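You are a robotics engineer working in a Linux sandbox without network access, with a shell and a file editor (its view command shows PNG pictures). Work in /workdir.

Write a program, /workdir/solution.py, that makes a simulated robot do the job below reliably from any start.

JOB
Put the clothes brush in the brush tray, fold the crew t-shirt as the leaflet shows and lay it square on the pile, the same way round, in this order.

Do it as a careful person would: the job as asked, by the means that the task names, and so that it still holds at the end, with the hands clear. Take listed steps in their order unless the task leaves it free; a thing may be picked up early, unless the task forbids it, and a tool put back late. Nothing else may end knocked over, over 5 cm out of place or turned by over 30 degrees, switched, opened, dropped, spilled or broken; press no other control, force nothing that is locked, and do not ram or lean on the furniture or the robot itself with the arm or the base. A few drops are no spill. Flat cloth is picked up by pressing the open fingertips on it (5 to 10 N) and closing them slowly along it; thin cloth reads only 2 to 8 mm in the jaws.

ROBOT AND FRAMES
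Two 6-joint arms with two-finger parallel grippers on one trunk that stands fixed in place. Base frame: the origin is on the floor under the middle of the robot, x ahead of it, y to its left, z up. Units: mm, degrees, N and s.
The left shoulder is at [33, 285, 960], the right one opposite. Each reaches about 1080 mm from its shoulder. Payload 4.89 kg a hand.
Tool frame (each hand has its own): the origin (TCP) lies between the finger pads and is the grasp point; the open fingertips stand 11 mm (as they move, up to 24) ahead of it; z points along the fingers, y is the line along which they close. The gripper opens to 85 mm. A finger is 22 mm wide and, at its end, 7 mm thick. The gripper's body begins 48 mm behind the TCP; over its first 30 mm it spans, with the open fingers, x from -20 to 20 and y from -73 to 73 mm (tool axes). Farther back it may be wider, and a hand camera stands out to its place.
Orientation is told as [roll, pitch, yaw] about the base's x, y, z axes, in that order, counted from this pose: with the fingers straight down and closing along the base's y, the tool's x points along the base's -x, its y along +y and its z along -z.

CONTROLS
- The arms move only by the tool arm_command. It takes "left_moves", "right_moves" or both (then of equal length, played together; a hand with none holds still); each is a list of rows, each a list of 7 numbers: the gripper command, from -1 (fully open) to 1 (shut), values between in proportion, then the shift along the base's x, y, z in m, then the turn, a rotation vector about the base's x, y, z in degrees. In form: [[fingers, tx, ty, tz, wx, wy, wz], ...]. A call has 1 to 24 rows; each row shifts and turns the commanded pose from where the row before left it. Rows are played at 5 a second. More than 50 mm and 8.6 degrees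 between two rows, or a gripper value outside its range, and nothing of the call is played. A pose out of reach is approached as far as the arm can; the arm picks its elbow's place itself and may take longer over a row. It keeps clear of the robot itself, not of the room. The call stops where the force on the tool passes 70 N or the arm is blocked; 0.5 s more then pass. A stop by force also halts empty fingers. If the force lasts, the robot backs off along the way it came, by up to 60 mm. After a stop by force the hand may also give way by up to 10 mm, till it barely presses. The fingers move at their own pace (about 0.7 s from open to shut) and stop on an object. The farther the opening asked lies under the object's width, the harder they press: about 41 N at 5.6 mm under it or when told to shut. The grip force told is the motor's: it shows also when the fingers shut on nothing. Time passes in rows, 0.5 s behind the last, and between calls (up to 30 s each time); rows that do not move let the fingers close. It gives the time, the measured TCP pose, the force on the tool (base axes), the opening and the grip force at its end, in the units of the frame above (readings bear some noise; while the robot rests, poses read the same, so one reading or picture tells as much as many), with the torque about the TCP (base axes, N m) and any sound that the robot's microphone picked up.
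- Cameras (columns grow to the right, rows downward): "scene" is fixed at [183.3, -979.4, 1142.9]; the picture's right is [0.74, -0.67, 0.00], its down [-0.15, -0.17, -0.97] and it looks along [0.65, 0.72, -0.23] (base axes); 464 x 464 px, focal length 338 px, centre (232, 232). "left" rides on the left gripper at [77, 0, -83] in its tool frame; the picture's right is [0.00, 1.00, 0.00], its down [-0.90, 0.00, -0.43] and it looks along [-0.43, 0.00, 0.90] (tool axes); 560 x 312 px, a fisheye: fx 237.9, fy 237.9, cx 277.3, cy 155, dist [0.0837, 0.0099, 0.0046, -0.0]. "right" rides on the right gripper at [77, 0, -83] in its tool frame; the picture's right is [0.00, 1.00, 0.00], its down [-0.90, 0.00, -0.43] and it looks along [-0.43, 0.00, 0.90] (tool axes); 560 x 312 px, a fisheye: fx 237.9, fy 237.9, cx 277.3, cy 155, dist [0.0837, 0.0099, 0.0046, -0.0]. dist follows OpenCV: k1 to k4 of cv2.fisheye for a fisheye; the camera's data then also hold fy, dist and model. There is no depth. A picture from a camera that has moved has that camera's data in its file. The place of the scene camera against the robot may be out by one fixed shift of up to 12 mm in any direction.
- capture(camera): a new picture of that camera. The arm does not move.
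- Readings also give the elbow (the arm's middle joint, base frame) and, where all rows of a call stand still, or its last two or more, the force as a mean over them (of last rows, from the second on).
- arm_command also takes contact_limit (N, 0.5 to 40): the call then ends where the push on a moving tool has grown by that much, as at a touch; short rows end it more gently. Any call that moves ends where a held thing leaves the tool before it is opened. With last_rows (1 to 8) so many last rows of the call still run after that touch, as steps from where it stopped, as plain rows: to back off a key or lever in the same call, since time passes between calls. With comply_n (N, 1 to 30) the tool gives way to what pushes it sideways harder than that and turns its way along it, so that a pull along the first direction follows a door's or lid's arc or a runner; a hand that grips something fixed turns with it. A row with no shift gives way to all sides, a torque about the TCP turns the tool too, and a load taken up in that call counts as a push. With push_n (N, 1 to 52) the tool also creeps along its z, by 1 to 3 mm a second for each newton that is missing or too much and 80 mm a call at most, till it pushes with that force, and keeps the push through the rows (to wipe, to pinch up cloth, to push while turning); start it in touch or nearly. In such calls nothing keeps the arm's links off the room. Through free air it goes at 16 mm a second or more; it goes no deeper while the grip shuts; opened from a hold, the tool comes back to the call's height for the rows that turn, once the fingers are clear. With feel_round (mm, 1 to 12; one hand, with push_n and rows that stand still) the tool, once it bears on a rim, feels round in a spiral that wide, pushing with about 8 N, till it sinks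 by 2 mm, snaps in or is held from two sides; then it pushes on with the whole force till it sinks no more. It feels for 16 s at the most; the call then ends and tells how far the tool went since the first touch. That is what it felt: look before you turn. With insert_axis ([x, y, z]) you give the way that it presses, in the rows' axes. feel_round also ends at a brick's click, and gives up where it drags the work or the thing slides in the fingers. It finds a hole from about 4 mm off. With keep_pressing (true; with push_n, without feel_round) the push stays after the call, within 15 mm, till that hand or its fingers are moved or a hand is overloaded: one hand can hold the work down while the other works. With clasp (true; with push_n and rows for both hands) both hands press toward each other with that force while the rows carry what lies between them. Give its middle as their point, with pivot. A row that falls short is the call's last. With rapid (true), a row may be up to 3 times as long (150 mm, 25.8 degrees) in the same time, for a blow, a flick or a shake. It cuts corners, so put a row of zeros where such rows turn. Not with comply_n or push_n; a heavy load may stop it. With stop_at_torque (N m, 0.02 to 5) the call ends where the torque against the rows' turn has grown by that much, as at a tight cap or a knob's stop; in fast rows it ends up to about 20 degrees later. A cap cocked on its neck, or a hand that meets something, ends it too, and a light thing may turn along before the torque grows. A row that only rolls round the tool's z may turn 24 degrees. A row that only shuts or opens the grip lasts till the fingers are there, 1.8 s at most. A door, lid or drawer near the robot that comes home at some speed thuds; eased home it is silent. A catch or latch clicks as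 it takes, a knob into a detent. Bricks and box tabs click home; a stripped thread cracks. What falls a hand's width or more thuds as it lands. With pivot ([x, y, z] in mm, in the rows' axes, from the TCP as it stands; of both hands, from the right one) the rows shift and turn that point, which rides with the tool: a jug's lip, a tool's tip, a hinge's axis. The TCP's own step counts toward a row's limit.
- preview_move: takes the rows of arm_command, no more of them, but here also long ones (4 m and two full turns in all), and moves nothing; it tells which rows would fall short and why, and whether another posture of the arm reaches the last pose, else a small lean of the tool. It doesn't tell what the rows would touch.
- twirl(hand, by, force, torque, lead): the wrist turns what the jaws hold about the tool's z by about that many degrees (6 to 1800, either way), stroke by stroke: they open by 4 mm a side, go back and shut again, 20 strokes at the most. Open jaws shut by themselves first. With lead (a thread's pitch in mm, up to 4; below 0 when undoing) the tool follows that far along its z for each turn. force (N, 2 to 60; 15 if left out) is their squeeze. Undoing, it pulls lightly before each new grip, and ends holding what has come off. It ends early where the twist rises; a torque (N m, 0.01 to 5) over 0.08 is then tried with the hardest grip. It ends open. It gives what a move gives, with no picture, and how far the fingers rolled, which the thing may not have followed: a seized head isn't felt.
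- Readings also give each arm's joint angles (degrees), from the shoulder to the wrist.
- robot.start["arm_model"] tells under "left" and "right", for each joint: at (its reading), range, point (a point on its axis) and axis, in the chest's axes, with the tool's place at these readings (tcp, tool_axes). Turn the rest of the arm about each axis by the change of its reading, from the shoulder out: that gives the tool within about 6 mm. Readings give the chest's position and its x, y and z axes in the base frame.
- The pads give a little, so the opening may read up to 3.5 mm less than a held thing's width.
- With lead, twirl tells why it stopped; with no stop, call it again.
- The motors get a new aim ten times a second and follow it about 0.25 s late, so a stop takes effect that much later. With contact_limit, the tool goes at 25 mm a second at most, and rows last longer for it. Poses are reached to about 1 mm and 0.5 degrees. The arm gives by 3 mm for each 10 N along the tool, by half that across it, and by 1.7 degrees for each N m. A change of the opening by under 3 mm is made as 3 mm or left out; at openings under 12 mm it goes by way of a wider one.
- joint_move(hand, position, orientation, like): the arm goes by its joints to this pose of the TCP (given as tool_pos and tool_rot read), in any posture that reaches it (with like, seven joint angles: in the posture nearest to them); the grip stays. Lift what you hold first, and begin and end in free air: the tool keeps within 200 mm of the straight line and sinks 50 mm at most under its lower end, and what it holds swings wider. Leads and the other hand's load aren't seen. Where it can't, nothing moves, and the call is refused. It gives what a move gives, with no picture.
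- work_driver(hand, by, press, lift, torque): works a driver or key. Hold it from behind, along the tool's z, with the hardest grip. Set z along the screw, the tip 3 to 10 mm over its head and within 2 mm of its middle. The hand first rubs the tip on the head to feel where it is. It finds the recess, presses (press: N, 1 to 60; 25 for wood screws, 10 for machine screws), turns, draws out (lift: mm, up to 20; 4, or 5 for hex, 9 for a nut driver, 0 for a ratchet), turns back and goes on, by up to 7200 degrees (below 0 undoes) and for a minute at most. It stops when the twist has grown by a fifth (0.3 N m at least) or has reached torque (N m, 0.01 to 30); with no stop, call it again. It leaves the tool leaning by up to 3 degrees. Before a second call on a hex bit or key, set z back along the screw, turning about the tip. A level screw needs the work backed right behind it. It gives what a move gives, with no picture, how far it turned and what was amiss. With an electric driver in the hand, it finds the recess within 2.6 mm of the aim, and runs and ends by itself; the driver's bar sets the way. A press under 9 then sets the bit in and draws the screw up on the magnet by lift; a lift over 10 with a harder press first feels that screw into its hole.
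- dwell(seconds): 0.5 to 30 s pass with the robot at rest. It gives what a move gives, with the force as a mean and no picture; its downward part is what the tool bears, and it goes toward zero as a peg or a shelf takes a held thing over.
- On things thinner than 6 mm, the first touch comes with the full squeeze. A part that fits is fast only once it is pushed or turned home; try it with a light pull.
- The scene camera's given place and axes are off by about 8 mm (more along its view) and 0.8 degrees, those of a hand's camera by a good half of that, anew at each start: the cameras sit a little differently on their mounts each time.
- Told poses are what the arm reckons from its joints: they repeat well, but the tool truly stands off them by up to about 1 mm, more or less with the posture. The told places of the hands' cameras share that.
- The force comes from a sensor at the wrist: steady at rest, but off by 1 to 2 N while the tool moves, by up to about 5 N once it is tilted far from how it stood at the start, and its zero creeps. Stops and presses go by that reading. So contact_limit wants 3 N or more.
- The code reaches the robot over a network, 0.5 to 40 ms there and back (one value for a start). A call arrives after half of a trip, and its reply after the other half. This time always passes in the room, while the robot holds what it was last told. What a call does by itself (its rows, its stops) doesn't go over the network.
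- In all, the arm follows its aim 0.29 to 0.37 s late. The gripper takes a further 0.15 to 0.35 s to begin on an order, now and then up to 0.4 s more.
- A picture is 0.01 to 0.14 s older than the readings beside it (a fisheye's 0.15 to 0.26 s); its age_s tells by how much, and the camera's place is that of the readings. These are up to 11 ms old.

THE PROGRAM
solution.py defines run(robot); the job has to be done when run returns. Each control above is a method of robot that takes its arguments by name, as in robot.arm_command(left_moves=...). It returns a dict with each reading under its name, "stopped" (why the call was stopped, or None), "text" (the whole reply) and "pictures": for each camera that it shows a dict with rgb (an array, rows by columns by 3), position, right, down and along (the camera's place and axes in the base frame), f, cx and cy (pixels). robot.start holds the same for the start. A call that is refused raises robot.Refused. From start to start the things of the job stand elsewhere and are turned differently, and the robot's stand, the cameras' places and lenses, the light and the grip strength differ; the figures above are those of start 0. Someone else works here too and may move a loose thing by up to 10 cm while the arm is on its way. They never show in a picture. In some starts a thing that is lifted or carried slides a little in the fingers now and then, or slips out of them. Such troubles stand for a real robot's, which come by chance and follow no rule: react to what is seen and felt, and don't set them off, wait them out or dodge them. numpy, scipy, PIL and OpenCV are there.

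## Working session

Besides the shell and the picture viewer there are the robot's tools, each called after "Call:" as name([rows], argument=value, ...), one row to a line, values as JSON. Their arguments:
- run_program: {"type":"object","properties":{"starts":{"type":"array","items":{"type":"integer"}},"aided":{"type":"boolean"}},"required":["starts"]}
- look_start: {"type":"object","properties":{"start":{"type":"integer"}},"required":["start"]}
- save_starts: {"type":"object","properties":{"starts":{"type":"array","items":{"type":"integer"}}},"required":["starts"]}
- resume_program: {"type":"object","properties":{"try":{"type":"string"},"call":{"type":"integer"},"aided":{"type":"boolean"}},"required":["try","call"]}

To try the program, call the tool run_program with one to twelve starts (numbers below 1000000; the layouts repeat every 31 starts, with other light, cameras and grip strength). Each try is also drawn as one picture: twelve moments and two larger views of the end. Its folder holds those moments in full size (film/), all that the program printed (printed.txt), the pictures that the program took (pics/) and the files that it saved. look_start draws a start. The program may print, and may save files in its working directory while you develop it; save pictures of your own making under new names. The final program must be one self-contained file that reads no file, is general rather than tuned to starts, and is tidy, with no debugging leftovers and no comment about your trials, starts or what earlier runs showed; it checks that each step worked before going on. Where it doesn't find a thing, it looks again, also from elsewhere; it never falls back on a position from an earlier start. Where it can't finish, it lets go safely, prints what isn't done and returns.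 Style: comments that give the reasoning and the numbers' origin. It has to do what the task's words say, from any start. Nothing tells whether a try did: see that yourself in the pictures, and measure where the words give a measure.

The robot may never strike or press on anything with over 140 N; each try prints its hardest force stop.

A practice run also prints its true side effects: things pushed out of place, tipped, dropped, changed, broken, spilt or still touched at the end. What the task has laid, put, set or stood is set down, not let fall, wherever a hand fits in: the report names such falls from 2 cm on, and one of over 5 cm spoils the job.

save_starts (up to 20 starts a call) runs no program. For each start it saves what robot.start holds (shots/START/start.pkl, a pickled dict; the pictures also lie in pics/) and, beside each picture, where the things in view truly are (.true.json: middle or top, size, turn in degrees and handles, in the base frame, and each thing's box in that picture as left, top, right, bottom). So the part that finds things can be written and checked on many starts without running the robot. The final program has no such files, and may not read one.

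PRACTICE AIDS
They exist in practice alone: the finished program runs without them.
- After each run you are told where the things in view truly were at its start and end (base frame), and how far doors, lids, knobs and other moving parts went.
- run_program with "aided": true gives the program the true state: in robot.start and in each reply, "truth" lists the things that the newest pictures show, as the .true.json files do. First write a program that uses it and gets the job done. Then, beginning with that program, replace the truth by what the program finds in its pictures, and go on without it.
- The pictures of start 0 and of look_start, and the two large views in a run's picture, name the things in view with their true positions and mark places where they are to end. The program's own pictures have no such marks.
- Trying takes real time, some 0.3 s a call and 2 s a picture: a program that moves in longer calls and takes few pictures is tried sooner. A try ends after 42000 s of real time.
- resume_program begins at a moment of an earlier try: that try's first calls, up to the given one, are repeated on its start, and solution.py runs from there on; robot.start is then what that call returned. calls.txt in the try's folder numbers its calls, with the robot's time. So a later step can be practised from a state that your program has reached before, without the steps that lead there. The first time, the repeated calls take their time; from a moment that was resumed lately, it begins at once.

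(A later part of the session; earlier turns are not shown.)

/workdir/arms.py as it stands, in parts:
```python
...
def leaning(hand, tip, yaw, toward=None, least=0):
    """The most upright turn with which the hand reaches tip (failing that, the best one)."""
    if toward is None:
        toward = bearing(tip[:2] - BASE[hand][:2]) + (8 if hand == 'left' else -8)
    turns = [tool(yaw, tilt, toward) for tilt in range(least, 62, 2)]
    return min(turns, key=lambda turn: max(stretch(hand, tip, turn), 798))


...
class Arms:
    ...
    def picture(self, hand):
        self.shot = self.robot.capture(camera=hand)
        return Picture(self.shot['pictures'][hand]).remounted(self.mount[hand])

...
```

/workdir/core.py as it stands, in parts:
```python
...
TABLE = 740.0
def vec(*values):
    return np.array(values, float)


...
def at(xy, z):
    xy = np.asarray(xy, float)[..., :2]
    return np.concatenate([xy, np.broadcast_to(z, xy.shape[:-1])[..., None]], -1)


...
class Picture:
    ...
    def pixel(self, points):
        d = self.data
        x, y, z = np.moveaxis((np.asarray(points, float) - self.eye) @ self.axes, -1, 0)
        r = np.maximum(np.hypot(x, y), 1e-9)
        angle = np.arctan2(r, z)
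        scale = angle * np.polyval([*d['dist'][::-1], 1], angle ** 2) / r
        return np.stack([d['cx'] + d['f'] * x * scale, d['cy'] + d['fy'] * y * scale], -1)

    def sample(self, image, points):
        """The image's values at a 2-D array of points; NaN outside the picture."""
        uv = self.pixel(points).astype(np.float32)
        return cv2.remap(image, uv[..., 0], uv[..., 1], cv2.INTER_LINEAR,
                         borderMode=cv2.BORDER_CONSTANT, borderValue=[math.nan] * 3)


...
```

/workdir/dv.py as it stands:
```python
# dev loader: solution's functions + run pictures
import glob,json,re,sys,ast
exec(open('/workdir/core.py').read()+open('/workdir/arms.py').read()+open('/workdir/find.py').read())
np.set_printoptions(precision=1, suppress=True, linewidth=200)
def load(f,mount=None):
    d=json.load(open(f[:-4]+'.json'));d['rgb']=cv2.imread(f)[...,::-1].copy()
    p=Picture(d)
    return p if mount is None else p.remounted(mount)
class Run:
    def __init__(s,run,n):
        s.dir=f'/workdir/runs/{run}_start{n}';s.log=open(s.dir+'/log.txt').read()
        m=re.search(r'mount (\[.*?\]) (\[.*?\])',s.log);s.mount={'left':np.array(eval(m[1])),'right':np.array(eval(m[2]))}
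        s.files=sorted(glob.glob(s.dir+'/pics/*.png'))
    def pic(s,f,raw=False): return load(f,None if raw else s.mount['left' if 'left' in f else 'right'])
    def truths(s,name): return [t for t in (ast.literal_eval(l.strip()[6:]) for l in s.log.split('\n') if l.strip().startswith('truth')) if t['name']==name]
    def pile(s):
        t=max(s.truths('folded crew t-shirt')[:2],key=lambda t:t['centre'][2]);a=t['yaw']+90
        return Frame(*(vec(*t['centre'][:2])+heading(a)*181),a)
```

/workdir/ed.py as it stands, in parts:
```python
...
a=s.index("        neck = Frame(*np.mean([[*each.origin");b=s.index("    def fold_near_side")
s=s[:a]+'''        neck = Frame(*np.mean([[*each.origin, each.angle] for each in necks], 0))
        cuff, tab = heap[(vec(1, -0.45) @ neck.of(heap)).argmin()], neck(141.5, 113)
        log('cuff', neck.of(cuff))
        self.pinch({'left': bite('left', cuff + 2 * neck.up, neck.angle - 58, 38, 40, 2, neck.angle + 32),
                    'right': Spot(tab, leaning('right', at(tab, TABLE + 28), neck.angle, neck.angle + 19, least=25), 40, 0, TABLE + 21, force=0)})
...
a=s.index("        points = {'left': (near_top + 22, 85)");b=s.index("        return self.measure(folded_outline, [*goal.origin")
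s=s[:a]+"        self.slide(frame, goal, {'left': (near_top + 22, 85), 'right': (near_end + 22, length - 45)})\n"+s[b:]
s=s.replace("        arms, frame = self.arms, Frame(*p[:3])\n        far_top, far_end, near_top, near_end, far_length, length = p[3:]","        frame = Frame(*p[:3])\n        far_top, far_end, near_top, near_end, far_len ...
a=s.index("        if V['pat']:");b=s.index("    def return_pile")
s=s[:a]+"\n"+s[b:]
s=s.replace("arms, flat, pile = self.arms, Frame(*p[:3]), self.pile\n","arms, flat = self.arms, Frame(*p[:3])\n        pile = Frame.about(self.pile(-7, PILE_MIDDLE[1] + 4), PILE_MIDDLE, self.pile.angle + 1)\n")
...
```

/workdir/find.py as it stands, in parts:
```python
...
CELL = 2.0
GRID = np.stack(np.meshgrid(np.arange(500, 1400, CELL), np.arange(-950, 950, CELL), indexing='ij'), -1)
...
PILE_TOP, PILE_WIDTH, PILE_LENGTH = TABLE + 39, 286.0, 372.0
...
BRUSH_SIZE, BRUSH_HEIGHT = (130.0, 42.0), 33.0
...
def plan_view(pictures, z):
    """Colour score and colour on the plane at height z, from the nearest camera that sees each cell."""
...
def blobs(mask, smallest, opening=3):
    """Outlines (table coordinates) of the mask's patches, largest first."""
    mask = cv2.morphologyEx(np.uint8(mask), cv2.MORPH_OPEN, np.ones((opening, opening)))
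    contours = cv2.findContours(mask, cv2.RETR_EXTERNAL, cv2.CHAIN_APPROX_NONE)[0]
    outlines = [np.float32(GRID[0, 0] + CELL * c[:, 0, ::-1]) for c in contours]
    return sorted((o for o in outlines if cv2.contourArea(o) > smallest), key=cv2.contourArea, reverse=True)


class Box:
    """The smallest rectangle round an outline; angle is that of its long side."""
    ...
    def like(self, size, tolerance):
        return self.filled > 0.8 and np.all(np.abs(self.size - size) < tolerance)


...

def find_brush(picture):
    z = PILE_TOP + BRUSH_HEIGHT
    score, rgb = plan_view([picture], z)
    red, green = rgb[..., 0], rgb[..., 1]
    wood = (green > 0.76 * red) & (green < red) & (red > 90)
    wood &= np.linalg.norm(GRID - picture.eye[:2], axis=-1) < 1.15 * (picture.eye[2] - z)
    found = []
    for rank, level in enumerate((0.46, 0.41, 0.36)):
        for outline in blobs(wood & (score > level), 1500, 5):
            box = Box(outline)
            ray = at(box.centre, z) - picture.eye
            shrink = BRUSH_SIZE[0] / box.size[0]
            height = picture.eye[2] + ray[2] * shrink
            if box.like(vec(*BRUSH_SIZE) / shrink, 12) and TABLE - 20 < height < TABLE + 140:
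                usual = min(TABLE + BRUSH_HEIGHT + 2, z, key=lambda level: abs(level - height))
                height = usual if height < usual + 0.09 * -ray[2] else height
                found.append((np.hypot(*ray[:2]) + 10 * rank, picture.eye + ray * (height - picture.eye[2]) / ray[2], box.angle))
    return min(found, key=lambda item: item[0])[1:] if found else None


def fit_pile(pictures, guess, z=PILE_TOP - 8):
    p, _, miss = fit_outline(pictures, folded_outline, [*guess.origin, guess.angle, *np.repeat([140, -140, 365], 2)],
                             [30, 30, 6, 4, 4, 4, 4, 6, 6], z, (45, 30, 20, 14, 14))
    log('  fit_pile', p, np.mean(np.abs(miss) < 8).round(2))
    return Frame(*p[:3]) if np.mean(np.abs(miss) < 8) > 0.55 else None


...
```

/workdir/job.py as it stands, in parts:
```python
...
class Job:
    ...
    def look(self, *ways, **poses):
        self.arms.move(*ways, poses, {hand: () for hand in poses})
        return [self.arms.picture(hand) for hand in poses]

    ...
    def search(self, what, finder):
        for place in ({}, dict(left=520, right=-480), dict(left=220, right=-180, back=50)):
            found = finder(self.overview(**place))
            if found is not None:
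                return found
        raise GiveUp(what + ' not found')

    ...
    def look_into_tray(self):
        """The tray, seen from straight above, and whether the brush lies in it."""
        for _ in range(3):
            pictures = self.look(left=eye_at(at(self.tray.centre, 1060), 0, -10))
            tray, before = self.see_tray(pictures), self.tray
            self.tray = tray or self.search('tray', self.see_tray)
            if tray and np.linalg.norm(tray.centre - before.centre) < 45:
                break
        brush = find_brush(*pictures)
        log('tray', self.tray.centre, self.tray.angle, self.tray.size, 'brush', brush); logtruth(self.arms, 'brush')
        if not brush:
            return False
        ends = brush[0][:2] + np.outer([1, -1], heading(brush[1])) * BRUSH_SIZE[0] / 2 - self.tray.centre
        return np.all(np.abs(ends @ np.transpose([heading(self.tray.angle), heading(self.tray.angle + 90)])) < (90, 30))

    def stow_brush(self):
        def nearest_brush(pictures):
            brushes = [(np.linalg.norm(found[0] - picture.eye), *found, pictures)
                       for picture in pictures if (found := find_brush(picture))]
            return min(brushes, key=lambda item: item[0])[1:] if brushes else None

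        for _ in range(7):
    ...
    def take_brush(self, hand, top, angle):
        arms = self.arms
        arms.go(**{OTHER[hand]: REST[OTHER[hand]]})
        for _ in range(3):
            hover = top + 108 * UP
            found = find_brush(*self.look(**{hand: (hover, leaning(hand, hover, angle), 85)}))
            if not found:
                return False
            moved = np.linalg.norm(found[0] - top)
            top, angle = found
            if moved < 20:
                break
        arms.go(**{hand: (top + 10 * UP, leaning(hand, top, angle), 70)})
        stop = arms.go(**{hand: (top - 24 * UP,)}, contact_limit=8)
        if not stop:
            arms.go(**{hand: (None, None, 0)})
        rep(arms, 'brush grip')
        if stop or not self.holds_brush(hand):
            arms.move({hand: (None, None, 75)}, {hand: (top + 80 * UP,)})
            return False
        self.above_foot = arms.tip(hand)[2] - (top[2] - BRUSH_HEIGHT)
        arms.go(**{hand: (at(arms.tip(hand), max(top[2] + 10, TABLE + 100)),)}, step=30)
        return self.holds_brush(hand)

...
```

View /workdir/runs/021_start633/film.png

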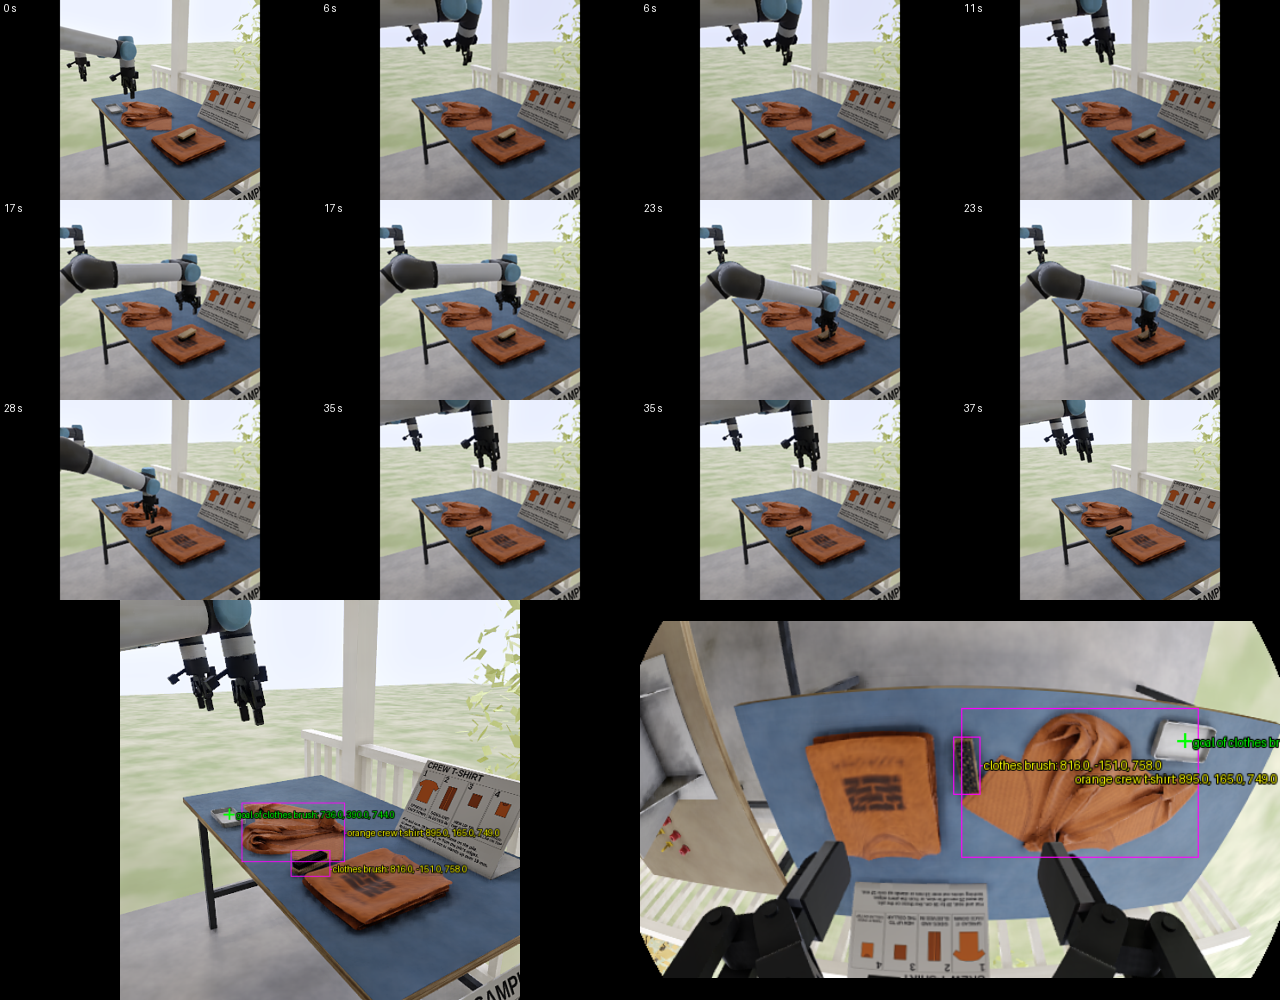

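```bash
cd /workdir; for f in $(grep -l "left the tool" runs/*/log.txt); do echo $f; grep -m1 -B1 "left the tool" $f | cut -c1-150; done; cat > q2.py <<'E'
from dv import *
R=Run('021',633);outs=[]
for f in R.files[-6:]:
    p=R.pic(f);uv=p.pixel(vec(816,-151,760)).astype(int)
    c=cv2.getRectSubPix(p.data['rgb'],(70,90),tuple(map(float,uv)))
    outs.append(cv2.resize(c[...,::-1],None,fx=4,fy=4,interpolation=cv2.INTER_CUBIC))
    print(f,p.eye,p.sample(p.rgb,vec(816,-151,773)[None,None]),p.sample(p.score,vec(816,-151,773)[None,None]), 'print',p.sample(p.rgb,np.array([[[930,y,779] for y in range(-380,-320,10)]]))[0].tolist())
cv2.imwrite('v/a.png',np.hstack(outs))
E
python q2.py | cut -c1-400
```

```text
runs/012_start23/log.txt
brush grip t=21.5 real=89 l:[ 559.5  560.5 1080.4] F[0.0, 0.0, 0.0] gap 85.1/0.1 r:[ 874.5 -311.9  789.2] F[0.0, -0.9, -0.1] gap 42.0/30.5 
   !off right stopped in row 2 (right hand): the held thing left the tool; the commanded pose is now the [ 874.3 -312.2  840. ] [ 874.3 -311.8  840.5]
runs/012_start9/log.txt
  press t=221.8 real=5260 l:[ 651.1   38.3 1105.9] F[-0.4, -0.7, -0.5] gap 85.3/0.1 r:[ 804.7 -393.6  774.1] F[0.2, 0.5, 6.5] gap 50.0/1.6 
   !off right stopped in row 4 (right hand): the held thing left the tool; the commanded pose is now the [ 803.  -393.8  786.1] [ 803.7 -394.1  784.8]
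runs/016_start68/log.txt
brush grip t=20.9 real=86 l:[ 559.7  560.4 1080.6] F[0.9, -1.2, 0.4] gap 85.2/0.1 r:[ 894.2 -363.2  788.2] F[-0.6, 0.1, 0.0] gap 42.0/28.6 
   !off right stopped in row 2 (right hand): the held thing left the tool; the commanded pose is now the [ 894.2 -363.5  840. ] [ 894.  -363.3  840.7]
runs/016_start71/log.txt
brush grip t=21.1 real=86 l:[ 559.7  559.9 1080. ] F[0.0, -0.4, -0.1] gap 85.3/0.0 r:[ 830.  -436.7  788.6] F[0.7, -0.3, 0.4] gap 41.5/28.4 
   !off right stopped in row 2 (right hand): the held thing left the tool; the commanded pose is now the [ 830.1 -438.   840. ] [ 829.7 -436.6  840.3]
runs/016_start76/log.txt
brush grip t=20.1 real=86 l:[ 559.7  560.1 1080.1] F[0.1, 0.4, -0.2] gap 85.1/0.1 r:[ 851.7 -421.1  787.7] F[0.4, -0.5, -0.1] gap 41.6/20.1 
   !off right stopped in row 2 (right hand): the held thing left the tool; the commanded pose is now the [ 851.9 -421.7  840. ] [ 851.7 -420.9  839.7]
runs/016_start81/log.txt
  shut t=166.3 real=4732 l:[845.2 342.2 745.2] F[0.2, 0.3, 3.3] gap 2.1/33.9 r:[648.5 336.4 745.7] F[0.2, -1.2, 6.9] gap 0.0/25.6 
   !off left stopped in row 2 (right hand): the held thing left the tool; the commanded pose is now the [844.5 341.6 757.6] [845.2 342.8 757.7]
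runs/017_start18/log.txt
  end t=71.2 real=322 l:[ 559.1  560.3 1081.2] F[0.4, 0.5, 0.9] gap 85.1/0.1 r:[ 669.5 -559.7  741.7] F[-4.6, -2.4, 4.9] gap 81.6/3.2 
   !off right stopped in row 3 (right hand): the held thing left the tool; the commanded pose is now the [ 640.4 -557.4  828.1] [ 645.8 -558.   777.3]
runs/017_start4/log.txt
  end t=44.9 real=188 l:[ 559.   560.7 1081.9] F[0.2, -0.2, -0.1] gap 85.3/0.0 r:[ 830.  -442.9  745.7] F[2.9, 4.9, 8.4] gap 81.5/5.0 
   !off right stopped in row 3 (right hand): the held thing left the tool; the commanded pose is now the [ 827.9 -416.1  828.1] [ 828.4 -419.4  792.3]
runs/017_start64/log.txt
  half t=42.3 real=175 l:[ 579.5  543.4 1072.9] F[0.0, 0.0, 0.7] gap 85.0/0.0 r:[ 856.4 -237.4  743.7] F[2.0, 4.5, 6.6] gap 81.5/3.8 
   !off right stopped in row 3 (right hand): the held thing left the tool; the commanded pose is now the [ 817.1 -301.7  738.1] [ 830.  -280.6  744.4]
runs/019_start156/log.txt
  pushed t=206.7 real=4100 l:[ 557.1  559.5 1079.3] F[-0.6, -0.4, 0.2] gap 85.2/0.1 r:[ 827.1 -219.8  744.8] F[0.9, -8.6, 10.8] gap 88.0/6.2 
   !off right stopped in row 4 (right hand): the held thing left the tool; the commanded pose is now the [ 831.2 -248.   838.5] [ 828.1 -243.6  806.1]
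runs/019_start360/log.txt
  pushed t=199.2 real=3752 l:[ 560.6  560.7 1080.1] F[0.5, -0.6, 0.4] gap 85.2/0.0 r:[ 819.6 -217.8  746.7] F[0.2, -9.1, 14.7] gap 88.0/0.6 
   !off right stopped in row 4 (right hand): the held thing left the tool; the commanded pose is now the [ 822.3 -244.1  838.5] [ 821.7 -239.7  815.6]
runs/019_start459/log.txt
  pushed t=203.0 real=4098 l:[ 556.3  561.4 1078.7] F[-0.1, 0.0, -0.6] gap 85.1/0.1 r:[ 823.5 -226.7  742.9] F[-1.1, -6.4, 11.0] gap 87.0/5.9 
   !off right stopped in row 3 (right hand): the held thing left the tool; the commanded pose is now the [ 828.4 -253.4  838.5] [ 824.6 -249.6  787.9]
runs/021_start532/log.txt
brush grip t=48.6 real=157 l:[ 706.9 -213.8  750.8] F[-0.3, 0.0, 0.4] gap 42.1/30.7 r:[ 559.9 -619.7 1079.3] F[0.3, -0.8, 0.0] gap 85.1/0.1 
   !off [59. 30.  1.] stopped in row 3 (left hand): the held thing left the tool; the commanded pose is now the measured one t: 50.1 left_tool_pos: [7
runs/021_start633/log.txt
brush grip t=23.1 real=78 l:[ 560.4  560.  1080.3] F[0.2, 0.2, -0.3] gap 85.3/0.1 r:[ 907.  -349.6  788. ] F[0.2, 0.5, 0.2] gap 42.1/33.0 
   !off [184. 143. 103.  62.  22.  19.  36.  64.] stopped in row 6 (right hand): the held thing left the tool; the commanded pose is now the measured 
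runs/021_start700/log.txt
  press t=260.6 real=5465 l:[650.9   9.2 789. ] F[-1.9, -0.5, 5.9] gap 70.8/1.5 r:[ 672.8 -190.1  787.1] F[-1.9, -0.8, 6.2] gap 71.5/2.8 
   !off [42.  2.] stopped in row 2 (right hand): the held thing left the tool; the commanded pose is now the measured one t: 261.6 left_tool_pos: [646
runs/021_start802/log.txt
  shut t=131.4 real=1515 l:[653.  470.  743.9] F[0.2, -0.5, 6.5] gap 0.0/15.7 r:[660.1 -56.4 743.8] F[1.3, -0.4, 7.4] gap 2.3/23.1 
   !off [11.  2.] stopped in row 2 (left hand): the held thing left the tool; the commanded pose is now the measured one t: 132.6 left_tool_pos: [652.
/workdir/runs/021_start633/pics/035_left.png [ 599.2  373.7 1293.1] [[[32.3 30.1 32.3]]] [[0.2]] print [[168.8918914794922, 98.52645111083984, 58.52705764770508], [168.90188598632812, 98.94636535644531, 58.490291595458984], [171.3470001220703, 102.53399658203125, 63.974449157714844], [178.49037170410156, 113.17739868164062, 78.35598754882812], [177.3015594482422, 114.635498046875, 82.2818603515625
/workdir/runs/021_start633/pics/036_right.png [ 602.8 -293.8 1289.9] [[[32.5 29.3 31.2]]] [[0.3]] print [[143.75918579101562, 82.36143493652344, 40.56085205078125], [145.2102508544922, 82.31159973144531, 39.95421600341797], [149.53448486328125, 86.77156066894531, 43.33422088623047], [153.11817932128906, 91.04346466064453, 48.688785552978516], [145.42730712890625, 84.31476593017578, 45.787261962890
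/workdir/runs/021_start633/pics/039_left.png [ 599.1  514.8 1292.9] [[[41.1 38.2 40.2]]] [[0.2]] print [[184.5109405517578, 112.74833679199219, 71.57656860351562], [180.43710327148438, 107.56465148925781, 65.91816711425781], [181.3818817138672, 108.6173324584961, 68.86210632324219], [184.3804931640625, 115.32898712158203, 78.27592468261719], [192.82769775390625, 127.63221740722656, 94.085342407226
/workdir/runs/021_start633/pics/040_right.png [ 602.4 -473.4 1290.2] [[[30.4 31.2 33.2]]] [[0.2]] print [[168.90785217285156, 100.00489044189453, 54.976348876953125], [166.86656188964844, 97.86233520507812, 50.767696380615234], [172.0021514892578, 101.32456970214844, 53.607810974121094], [166.55322265625, 96.64476776123047, 48.60422897338867], [167.64569091796875, 98.00332641601562, 51.31530761718
/workdir/runs/021_start633/pics/042_left.png [ 549.2  212.9 1293.3] [[[34.7 32.2 34.4]]] [[0.2]] print [[176.73983764648438, 102.87161254882812, 59.286590576171875], [181.11087036132812, 107.25062561035156, 63.37551498413086], [184.41262817382812, 113.94490051269531, 73.45281982421875], [186.8670654296875, 118.93854522705078, 83.35604095458984], [185.14932250976562, 114.93258666992188, 77.81687164
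/workdir/runs/021_start633/pics/043_right.png [ 552.5 -172.6 1290.3] [[[43.7 39.6 41.4]]] [[0.3]] print [[163.53610229492188, 95.52400970458984, 50.85822296142578], [163.44276428222656, 95.09428405761719, 51.28657531738281], [162.66920471191406, 95.36125946044922, 49.98054504394531], [169.66632080078125, 103.19197845458984, 59.876739501953125], [163.4632110595703, 96.83184814453125, 55.07202529907
```

View /workdir/v/a.png

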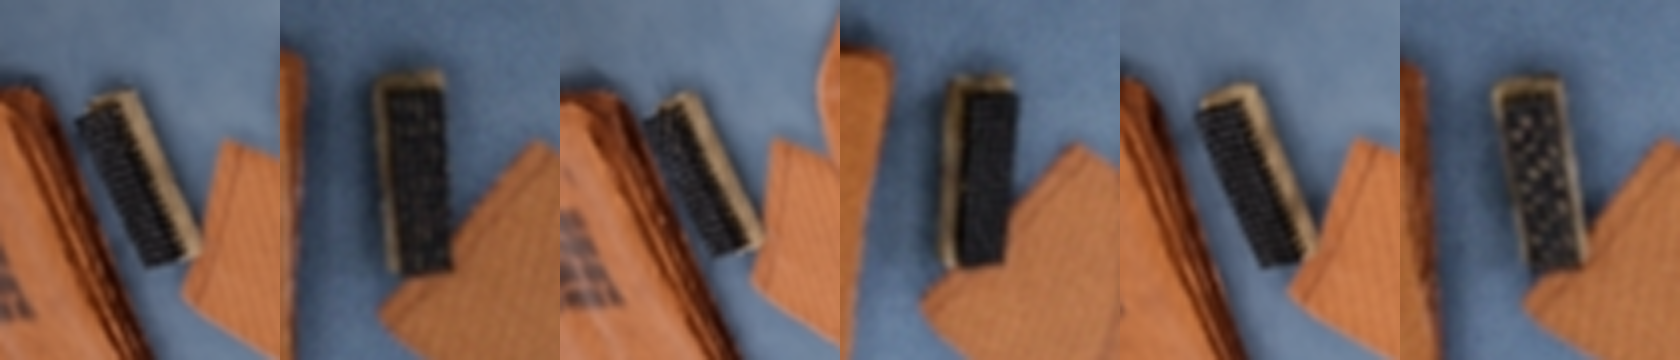

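```bash
cd /workdir; cat > ed.py <<'E'
s=open('find.py').read()
a=s.index("def find_brush(picture)");b=s.index("def fit_pile")
s=s[:a]+'''def find_brush(picture, fallen=False):
    z = PILE_TOP + BRUSH_HEIGHT
    score, rgb = plan_view([picture], z)
    red, green, blue = np.moveaxis(rgb, -1, 0)
    wood = (green > 0.76 * red) & (green < red) & (red > 90)
    masks, tolerance = [wood & (score > level) for level in (0.46, 0.41, 0.36)], 12
    if fallen:
        bristles = (rgb.max(-1) < 0.5 * np.median(blue[score < 0.14])) & (score > 0.1) & (score < 0.5)
        masks, tolerance = [cv2.morphologyEx(np.uint8(masks[-1] | bristles), cv2.MORPH_CLOSE, np.ones((4, 4))) > 0], 17
    steep = np.linalg.norm(GRID - picture.eye[:2], axis=-1) < 1.15 * (picture.eye[2] - z)
    found = []
    for rank, mask in enumerate(masks):
        for outline in blobs(mask & steep, 1500, 5):
            box = Box(outline)
            ray = at(box.centre, z) - picture.eye
            shrink = BRUSH_SIZE[0] / box.size[0]
            height = picture.eye[2] + ray[2] * shrink
            if box.like(vec(*BRUSH_SIZE) / shrink, tolerance) and TABLE - 20 - 50 * fallen < height < TABLE + 140:
                usual = min(TABLE + BRUSH_HEIGHT + 2, z, key=lambda level: abs(level - height))
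                height = usual if height < usual + 0.09 * -ray[2] else height
                found.append((np.hypot(*ray[:2]) + 10 * rank, picture.eye + ray * (height - picture.eye[2]) / ray[2], box.angle))
    return min(found, key=lambda item: item[0])[1:] if found else None


'''+s[b:]
open('find.py','w').write(s)
E
python ed.py; cat > q2.py <<'E'
from dv import *
for n in (633,835,468,532,566,802,765):
    R=Run('021',n);print(n,[t['centre'] for t in R.truths('clothes brush')][:4])
    for f in R.files:
        if 'scene' in f or int(f.split('/')[-1][:3])>82: continue
        p=R.pic(f);a,b=find_brush(p),find_brush(p,True)
        if a or b: print('  ',f[-13:],p.eye.round(),a and (a[0].round(),round(a[1])),b and (b[0].round(),round(b[1])))
E
python q2.py
```

```text
633 [[910.0, -349.0, 796.0]]
   010_right.png [ 603. -294. 1290.] (array([ 905., -348.,  812.]), 14) (array([ 907., -346.,  812.]), 14)
   013_right.png [ 603. -295. 1290.] (array([ 905., -348.,  812.]), 14) (array([ 907., -346.,  812.]), 14)
   017_right.png [ 603. -295. 1290.] (array([ 905., -348.,  812.]), 14) (array([ 907., -346.,  812.]), 14)
   020_right.png [ 603. -295. 1290.] (array([ 905., -348.,  812.]), 15) (array([ 907., -346.,  812.]), 15)
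   024_right.png [ 832. -361. 1026.] (array([ 906., -350.,  812.]), 14) (array([ 908., -348.,  812.]), 14)
835 [[827.0, -479.0, 796.0], [692.0, -238.0, 756.0], [701.0, 270.0, 760.0], [722.0, 654.0, 760.0]]
   007_right.png [ 606. -297. 1287.] (array([ 825., -476.,  812.]), 12) (array([ 827., -474.,  812.]), 12)
   010_right.png [ 606. -299. 1286.] (array([ 826., -477.,  812.]), 11) (array([ 828., -475.,  812.]), 11)
   013_right.png [ 606. -299. 1286.] (array([ 825., -476.,  812.]), 13) (array([ 827., -474.,  812.]), 13)
   017_right.png [ 606. -299. 1286.] (array([ 825., -477.,  812.]), 11) (array([ 827., -475.,  812.]), 11)
   020_right.png [ 606. -299. 1286.] (array([ 826., -477.,  812.]), 11) (array([ 828., -475.,  812.]), 11)
   024_right.png [ 755. -490. 1022.] (array([ 827., -479.,  812.]), 13) (array([ 829., -477.,  812.]), 13)
   038_right.png [ 605. -299. 1286.] (array([ 691., -241.,  775.]), 0) (array([ 693., -239.,  775.]), 0)
   /043_left.png [ 605. -236.  985.] (array([ 690., -236.,  775.]), 0) (array([ 692., -235.,  775.]), 0)
   /062_left.png [ 696.  276. 1064.] (array([703., 270., 775.]), -79) (array([708., 272., 812.]), -79)
   /072_left.png [ 715.  644. 1063.] (array([724., 655., 775.]), -1) (array([727., 660., 812.]), 0)
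   /075_left.png [ 599.  376. 1294.] (array([714., 634., 812.]), 0) None
   /080_left.png [ 599.  376. 1293.] (array([723., 655., 775.]), -2) (array([692., 603., 870.]), 0)
468 [[850.0, -380.0, 796.0], [695.0, -182.0, 756.0], [694.0, 397.0, 760.0], [719.0, 692.0, 760.0]]
   007_right.png [ 603. -297. 1285.] (array([ 846., -377.,  812.]), 10) (array([ 848., -375.,  812.]), 10)
   010_right.png [ 602. -300. 1284.] (array([ 847., -378.,  812.]), 9) (array([ 849., -376.,  812.]), 9)
   013_right.png [ 602. -300. 1284.] (array([ 846., -378.,  812.]), 10) (array([ 848., -376.,  812.]), 10)
   017_right.png [ 602. -300. 1284.] (array([ 847., -377.,  812.]), 10) (array([ 849., -375.,  812.]), 10)
   020_right.png [ 602. -300. 1284.] (array([ 847., -377.,  812.]), 10) (array([ 849., -375.,  812.]), 10)
   024_right.png [ 773. -391. 1020.] (array([ 847., -381.,  812.]), 10) (array([ 849., -379.,  812.]), 10)
   /037_left.png [ 604.  384. 1290.] (array([ 697., -172.,  775.]), 0) None
   038_right.png [ 602. -300. 1284.] (array([ 691., -184.,  775.]), 0) (array([ 694., -182.,  775.]), 0)
   /043_left.png [ 618. -180.  987.] (array([ 694., -182.,  775.]), 0) (array([ 696., -179.,  775.]), 0)
   /060_left.png [ 696.  409. 1058.] (array([695., 397., 775.]), 75) None
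   /070_left.png [ 717.  702. 1058.] (array([720., 692., 775.]), -4) None
   /072_left.png [ 602.  384. 1288.] (array([719., 691., 775.]), -4) None
   /078_left.png [ 602.  384. 1288.] (array([719., 693., 775.]), -3) None
532 [[846.0, -402.0, 796.0], [707.0, -214.0, 756.0], [718.0, -181.0, 756.0], [695.0, 399.0, 760.0]]
   007_right.png [ 610. -299. 1291.] (array([ 843., -404.,  812.]), 21) (array([ 845., -402.,  812.]), 21)
   010_right.png [ 609. -299. 1290.] (array([ 842., -404.,  812.]), 22) (array([ 844., -402.,  812.]), 22)
   013_right.png [ 609. -299. 1290.] (array([ 844., -402.,  812.]), 21) (array([ 846., -400.,  812.]), 21)
   017_right.png [ 609. -299. 1290.] (array([ 844., -402.,  812.]), 21) (array([ 846., -400.,  812.]), 21)
   020_right.png [ 609. -299. 1290.] (array([ 845., -402.,  812.]), 21) (array([ 847., -400.,  812.]), 21)
   024_right.png [ 781. -426. 1025.] (array([ 847., -402.,  812.]), 21) (array([ 849., -400.,  812.]), 21)
   038_right.png [ 608. -300. 1290.] (array([ 707., -216.,  775.]), 0) (array([ 709., -215.,  775.]), 0)
   /043_left.png [ 621. -206.  982.] (array([ 706., -214.,  775.]), 0) (array([ 709., -212.,  775.]), 0)
   /052_left.png [ 600.  382. 1291.] (array([ 716., -167.,  775.]), 19) None
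   053_right.png [ 607. -299. 1289.] (array([ 719., -181.,  775.]), 18) (array([ 711., -189.,  812.]), 18)
   /058_left.png [ 642. -201.  989.] (array([ 718., -182.,  775.]), 20) (array([ 719., -179.,  775.]), 19)
   /076_left.png [ 697.  410. 1062.] (array([695., 399., 775.]), 68) None
   /079_left.png [ 600.  382. 1291.] (array([694., 398., 775.]), 68) None
   /082_left.png [ 697.  406. 1061.] (array([695., 399., 775.]), 68) None
566 [[807.0, -301.0, 796.0], [702.0, -103.0, 756.0], [693.0, 402.0, 760.0], [719.0, 791.0, 760.0]]
   003_right.png [ 598. -298. 1297.] (array([ 804., -301.,  812.]), 13) (array([ 806., -299.,  812.]), 13)
   007_right.png [ 603. -304. 1297.] (array([ 804., -301.,  812.]), 13) (array([ 806., -299.,  812.]), 13)
   /009_left.png [ 597.  380. 1294.] None (array([ 546., -184.,  775.]), 0)
   010_right.png [ 604. -298. 1298.] (array([ 805., -301.,  812.]), 14) (array([ 807., -299.,  812.]), 14)
   013_right.png [ 604. -299. 1297.] (array([ 805., -301.,  812.]), 14) (array([ 807., -299.,  812.]), 14)
   /016_left.png [ 597.  380. 1293.] None (array([ 546., -185.,  775.]), 0)
   017_right.png [ 604. -299. 1297.] (array([ 805., -301.,  812.]), 14) (array([ 807., -299.,  812.]), 14)
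   020_right.png [ 604. -299. 1297.] (array([ 805., -301.,  812.]), 14) (array([ 807., -299.,  812.]), 14)
   024_right.png [ 733. -317. 1033.] (array([ 805., -302.,  812.]), 13) (array([ 807., -300.,  812.]), 13)
   /037_left.png [ 597.  379. 1294.] (array([700., -97., 775.]), 0) (array([704., -92., 775.]), 0)
   038_right.png [ 601. -298. 1297.] (array([ 699., -108.,  775.]), 0) (array([ 701., -105.,  775.]), 0)
   /042_left.png [ 619. -108.  993.] (array([ 702., -103.,  775.]), 0) (array([ 703., -100.,  775.]), 0)
   /059_left.png [ 691.  409. 1066.] (array([696., 401., 775.]), -90) (array([704., 402., 812.]), -90)
   /069_left.png [ 714.  794. 1065.] (array([722., 791., 775.]), -3) None
   /071_left.png [ 598.  378. 1295.] (array([719., 791., 775.]), -3) (array([ 546., -187.,  775.]), 0)
   /077_left.png [ 599.  378. 1295.] (array([719., 791., 775.]), -2) (array([ 547., -187.,  775.]), 2)
802 [[882.0, -360.0, 796.0], [747.0, -143.0, 756.0], [722.0, 346.0, 760.0], [775.0, 742.0, 760.0]]
   000_right.png [ 338. -580. 1170.] (array([ 508., -749.,  847.]), -90) None
   007_right.png [ 607. -293. 1284.] (array([ 895., -364.,  775.]), 6) (array([ 897., -362.,  775.]), 6)
   010_right.png [ 606. -298. 1282.] (array([ 883., -359.,  812.]), 6) (array([ 884., -357.,  812.]), 6)
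   013_right.png [ 606. -298. 1282.] (array([ 882., -358.,  812.]), 5) (array([ 884., -356.,  812.]), 5)
   017_right.png [ 606. -298. 1282.] (array([ 882., -358.,  812.]), 5) (array([ 884., -356.,  812.]), 5)
   020_right.png [ 606. -298. 1282.] (array([ 882., -358.,  812.]), 5) (array([ 884., -356.,  812.]), 5)
   024_right.png [ 810. -362. 1017.] (array([ 883., -359.,  812.]), 5) (array([ 885., -357.,  812.]), 5)
   /037_left.png [ 597.  381. 1288.] (array([ 744., -133.,  775.]), 0) None
   038_right.png [ 605. -297. 1282.] (array([ 745., -145.,  775.]), 0) (array([ 747., -143.,  775.]), 0)
   /043_left.png [ 661. -143.  984.] (array([ 744., -144.,  775.]), 0) (array([ 747., -142.,  775.]), 0)
   /060_left.png [ 717.  363. 1058.] (array([721., 345., 775.]), -86) (array([723., 346., 775.]), -89)
   /070_left.png [ 761.  749. 1058.] (array([775., 742., 775.]), -2) (array([778., 740., 775.]), 0)
   /072_left.png [ 596.  382. 1288.] (array([760., 715., 812.]), -3) None
   /078_left.png [ 596.  382. 1288.] (array([760., 717., 812.]), -2) None
765 [[818.0, -299.0, 796.0], [699.0, -101.0, 756.0], [688.0, 410.0, 760.0], [724.0, 794.0, 760.0]]
   003_right.png [ 595. -295. 1290.] (array([ 818., -296.,  812.]), 13) (array([ 820., -294.,  812.]), 13)
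   007_right.png [ 603. -295. 1293.] (array([ 819., -297.,  812.]), 13) (array([ 821., -295.,  812.]), 13)
   010_right.png [ 603. -294. 1290.] (array([ 819., -297.,  812.]), 13) (array([ 821., -295.,  812.]), 13)
   013_right.png [ 603. -294. 1290.] (array([ 818., -297.,  812.]), 13) (array([ 820., -295.,  812.]), 13)
   017_right.png [ 603. -294. 1290.] (array([ 819., -297.,  812.]), 12) (array([ 821., -295.,  812.]), 12)
   020_right.png [ 603. -294. 1290.] (array([ 818., -297.,  812.]), 13) (array([ 820., -295.,  812.]), 13)
   024_right.png [ 744. -307. 1025.] (array([ 820., -298.,  812.]), 13) (array([ 822., -296.,  812.]), 13)
   /037_left.png [ 602.  380. 1298.] (array([696., -91., 775.]), 0) None
   038_right.png [ 602. -294. 1291.] (array([ 697., -106.,  775.]), 0) (array([ 700., -104.,  775.]), 0)
   /042_left.png [ 621. -105.  996.] (array([ 696., -103.,  775.]), 0) (array([ 698., -100.,  775.]), 0)
   /058_left.png [ 692.  422. 1066.] (array([686., 409., 775.]), 84) None
   /069_left.png [ 719.  796. 1066.] (array([725., 793., 775.]), -2) (array([728., 792., 812.]), -2)
   /077_left.png [ 600.  380. 1297.] (array([726., 796., 775.]), -2) None
```

```bash
cd /workdir; cat > q2.py <<'E'
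from dv import *
R=Run('021',633);outs=[]
for f in R.files[-6:]:
    picture=R.pic(f);z=812
    score, rgb = plan_view([picture], z)
    red, green, blue = np.moveaxis(rgb, -1, 0)
    wood = (green > 0.76 * red) & (green < red) & (red > 90)&(score>0.36)
    lvl=np.median(blue[score < 0.14])
    br=(rgb.max(-1) < 0.5 * lvl) & (score > 0.1) & (score < 0.5)
    m=cv2.morphologyEx(np.uint8(wood|br), cv2.MORPH_CLOSE, np.ones((4, 4)))
    print(f,lvl,[(Box(o).centre,Box(o).size,round(Box(o).filled,2)) for o in blobs(m,1500,5) if np.linalg.norm(o.mean(0)-(800,-150))<150])
    c=vec(816,-151);c=picture.eye[:2]+(c-picture.eye[:2])*(picture.eye[2]-812)/(picture.eye[2]-773);i,j=((c-GRID[0,0])/CELL).astype(int)
    im=np.uint8(np.clip(rgb,0,255))[i-50:i+50,j-30:j+30,::-1];mm=np.uint8(np.stack([br,wood,m*0.4],-1)*255)[i-50:i+50,j-30:j+30]
    outs.append(cv2.resize(np.vstack([im,mm]),None,fx=4,fy=4,interpolation=cv2.INTER_NEAREST))
cv2.imwrite('v/a.png',np.hstack(outs))
E
python q2.py
```

```text
/workdir/runs/021_start633/pics/035_left.png 156.54173 [(array([793.1, -94.6]), array([120. ,  61.3]), 0.71)]
/workdir/runs/021_start633/pics/036_right.png 137.0697 [(array([ 798.4, -165.5]), array([105. ,  44.9]), 0.67)]
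/workdir/runs/021_start633/pics/039_left.png 169.64502 [(array([ 797.7, -102. ]), array([112.2,  48.4]), 0.74), (array([790.8, -57.4]), array([115.7,  30.7]), 0.72)]
/workdir/runs/021_start633/pics/040_right.png 148.49002 [(array([ 797.2, -178.6]), array([108.8,  44.6]), 0.62)]
/workdir/runs/021_start633/pics/042_left.png 160.22385 [(array([ 790.2, -113.4]), array([121.8,  57.1]), 0.81)]
/workdir/runs/021_start633/pics/043_right.png 154.47624 [(array([ 788.1, -153.1]), array([118.7,  47.8]), 0.7)]
```

View /workdir/v/a.png

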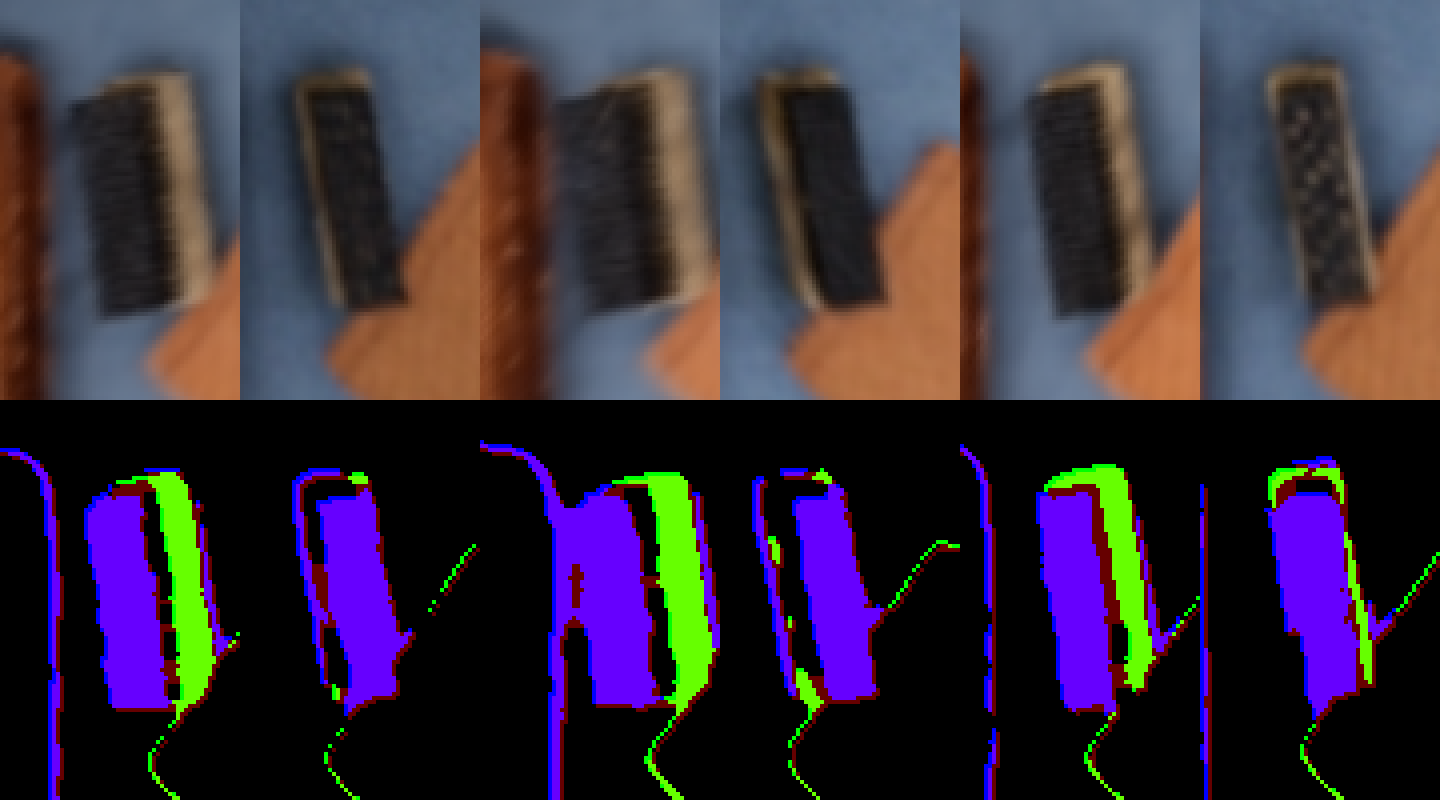

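```bash
cd /workdir; cat > ed.py <<'E'
s=open('find.py').read()
a=s.index("def find_brush(picture");b=s.index("def fit_pile")
s=s[:a]+'''def find_brush(pictures, edge):
    """The middle of the brush's top and its direction."""
    z = PILE_TOP + BRUSH_HEIGHT
    found = []
    for picture in pictures:
        score, rgb = plan_view([picture], z)
        red, green, blue = np.moveaxis(rgb, -1, 0)
        steep = np.linalg.norm(GRID - picture.eye[:2], axis=-1) < 1.15 * (picture.eye[2] - z)
        dull = steep & (green > 0.76 * red)
        black = rgb.max(-1) < 0.5 * np.median(blue[score < 0.14])
        looks = [(dull & (green < red) & (red > 90) & (score > level), 5, 12, doubt) for level, doubt in ((0.46, 0), (0.41, 10), (0.36, 20))]
        looks.append((dull & (score > np.where(black, 0.12, 0.36)), 9, 17, 1000))
        for mask, opening, tolerance, doubt in looks:
            for outline in blobs(mask, 1500, opening):
                box = Box(outline)
                ray = at(box.centre, z) - picture.eye
                shrink = BRUSH_SIZE[0] / box.size[0]
                height = picture.eye[2] + ray[2] * shrink
                if box.like(vec(*BRUSH_SIZE) / shrink, tolerance) and TABLE - 5 * tolerance + 40 < height < TABLE + 140:
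                    usual = min(TABLE + BRUSH_HEIGHT + 2, z, key=lambda level: abs(level - height))
                    height = usual if height < usual + 0.09 * -ray[2] else height
                    top = picture.eye + ray * (height - picture.eye[2]) / ray[2]
                    found += [(np.hypot(*ray[:2]) + doubt, top, box.angle)] * int(top[0] > edge)
    return min(found, key=lambda item: item[0])[1:] if found else None


'''+s[b:]
open('find.py','w').write(s)
s=open('job.py').read()
s=s.replace("brush = find_brush(*pictures)","brush = find_brush(pictures, self.edge)")
s=s.replace('''        def nearest_brush(pictures):
            brushes = [(np.linalg.norm(found[0] - picture.eye), *found, pictures)
                       for picture in pictures if (found := find_brush(picture))]
            return min(brushes, key=lambda item: item[0])[1:] if brushes else None
''','''        def nearest_brush(pictures):
            found = find_brush(pictures, self.edge)
            return found and (*found, pictures)
''')
s=s.replace("find_brush(*self.look(**{hand: (hover, leaning(hand, hover, angle), 85)}))","find_brush(self.look(**{hand: (hover, leaning(hand, hover, angle), 85)}), self.edge)")
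open('job.py','w').write(s)
E
python ed.py; cat > q2.py <<'E'
from dv import *
for n in (633,835,468,532,566,802,765,500,600,666,700,733):
    R=Run('021',n);T=[vec(*t['centre']) for t in R.truths('clothes brush')];print(n,T[:5])
    E=float(re.search(r'table (\S+)',R.log)[1])
    for f in R.files:
        if 'scene' in f or not 0<int(f.split('/')[-1][:3])<100: continue
        p=R.pic(f);a=find_brush([p],E)
        if a and min(np.linalg.norm(a[0][:2]-t[:2]) for t in T)>14: print('  ',f[-13:],p.eye.round(),a[0].round(),round(a[1]))
E
python q2.py
```

```text
633 [array([ 910., -349.,  796.])]
   /035_left.png [ 599.  374. 1293.] [ 812. -147.  775.] 7
   040_right.png [ 602. -473. 1290.] [ 810. -158.  775.] 9
   /042_left.png [ 549.  213. 1293.] [ 814. -152.  775.] 7
835 [array([ 827., -479.,  796.]), array([ 692., -238.,  756.]), array([701., 270., 760.]), array([722., 654., 760.]), array([722., 654., 760.])]
   /075_left.png [ 599.  376. 1294.] [714. 634. 812.] 0
468 [array([ 850., -380.,  796.]), array([ 695., -182.,  756.]), array([694., 397., 760.]), array([719., 692., 760.]), array([719., 692., 760.])]
532 [array([ 846., -402.,  796.]), array([ 707., -214.,  756.]), array([ 718., -181.,  756.]), array([695., 399., 760.]), array([721., 689., 760.])]
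   /052_left.png [ 600.  382. 1291.] [ 716. -167.  775.] 19
566 [array([ 807., -301.,  796.]), array([ 702., -103.,  756.]), array([693., 402., 760.]), array([719., 791., 760.]), array([719., 791., 760.])]
802 [array([ 882., -360.,  796.]), array([ 747., -143.,  756.]), array([722., 346., 760.]), array([775., 742., 760.])]
   /072_left.png [ 596.  382. 1288.] [760. 715. 812.] -3
   /078_left.png [ 596.  382. 1288.] [760. 717. 812.] -2
765 [array([ 818., -299.,  796.]), array([ 699., -101.,  756.]), array([688., 410., 760.]), array([724., 794., 760.]), array([724., 794., 760.])]
500 [array([ 848., -448.,  796.]), array([ 693., -238.,  756.]), array([711., 303., 760.]), array([719., 644., 760.]), array([719., 644., 760.])]
600 [array([ 845., -322.,  796.]), array([ 717., -133.,  756.]), array([684., 485., 760.]), array([714., 798., 760.]), array([714., 798., 760.])]
666 [array([ 850., -349.,  796.]), array([ 711., -167.,  756.]), array([701., 410., 760.]), array([730., 750., 760.]), array([730., 750., 760.])]
700 [array([ 853., -477.,  796.]), array([693., 195., 756.]), array([739., 349., 760.]), array([720., 598., 760.]), array([720., 598., 760.])]
   /075_left.png [ 604.  379. 1289.] [713. 583. 812.] -4
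733 [array([ 830., -426.,  796.]), array([ 694., -228.,  756.]), array([708., 325., 760.]), array([722., 646., 760.]), array([722., 646., 760.])]
```

```bash
cd /workdir; cat > q2.py <<'E'
from dv import *
R=Run('021',633);outs=[]
for f in R.files[-6:]:
    picture=R.pic(f);z=812
    score, rgb = plan_view([picture], z)
    red, green, blue = np.moveaxis(rgb, -1, 0)
    black = rgb.max(-1) < 0.5 * np.median(blue[score < 0.14])
    m=(green>0.76*red)&(score > np.where(black, 0.12, 0.36))
    m2=(green>0.7*red)&(score > np.where(black, 0.1, 0.26))
    for mm in (m,m2): print(f[-13:],[(Box(o).centre,Box(o).size,round(Box(o).filled,2)) for o in blobs(mm,1500,9) if np.linalg.norm(o.mean(0)-(800,-150))<150])
    c=vec(816,-151);c=picture.eye[:2]+(c-picture.eye[:2])*(picture.eye[2]-812)/(picture.eye[2]-773);i,j=((c-GRID[0,0])/CELL).astype(int)
    im=np.uint8(np.clip(rgb,0,255))[i-50:i+50,j-30:j+30,::-1];mm=np.uint8(np.stack([m,m2,m*0],-1)*255)[i-50:i+50,j-30:j+30]
    outs.append(cv2.resize(np.vstack([im,mm]),None,fx=3,fy=3,interpolation=cv2.INTER_NEAREST))
cv2.imwrite('v/a.png',np.hstack(outs))
E
python q2.py
```

```text
/035_left.png [(array([ 796.9, -109.6]), array([107.1,  32.1]), 0.83)]
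/035_left.png [(array([792.1, -96.3]), array([122.1,  61.2]), 0.86)]
036_right.png [(array([ 790.7, -169.9]), array([117.2,  42.8]), 0.79)]
036_right.png [(array([ 789.7, -170.1]), array([121.8,  43.6]), 0.87)]
/039_left.png [(array([793.1, -84.4]), array([111.4,  71.4]), 0.68)]
/039_left.png [(array([793.3, -84.8]), array([119.4,  78.3]), 0.79), (array([ 853., -271.]), array([76., 36.]), 0.8)]
040_right.png [(array([ 795.1, -180.3]), array([104.6,  31.3]), 0.82)]
040_right.png [(array([ 794.5, -189.1]), array([111.2,  49. ]), 0.71)]
/042_left.png [(array([ 794.9, -126.3]), array([107.4,  31. ]), 0.85)]
/042_left.png [(array([ 787.5, -115.7]), array([122.1,  54.3]), 0.84)]
043_right.png [(array([ 787. , -154.8]), array([116.5,  44.3]), 0.78)]
043_right.png [(array([ 785. , -154.9]), array([122.8,  46.3]), 0.84)]
```

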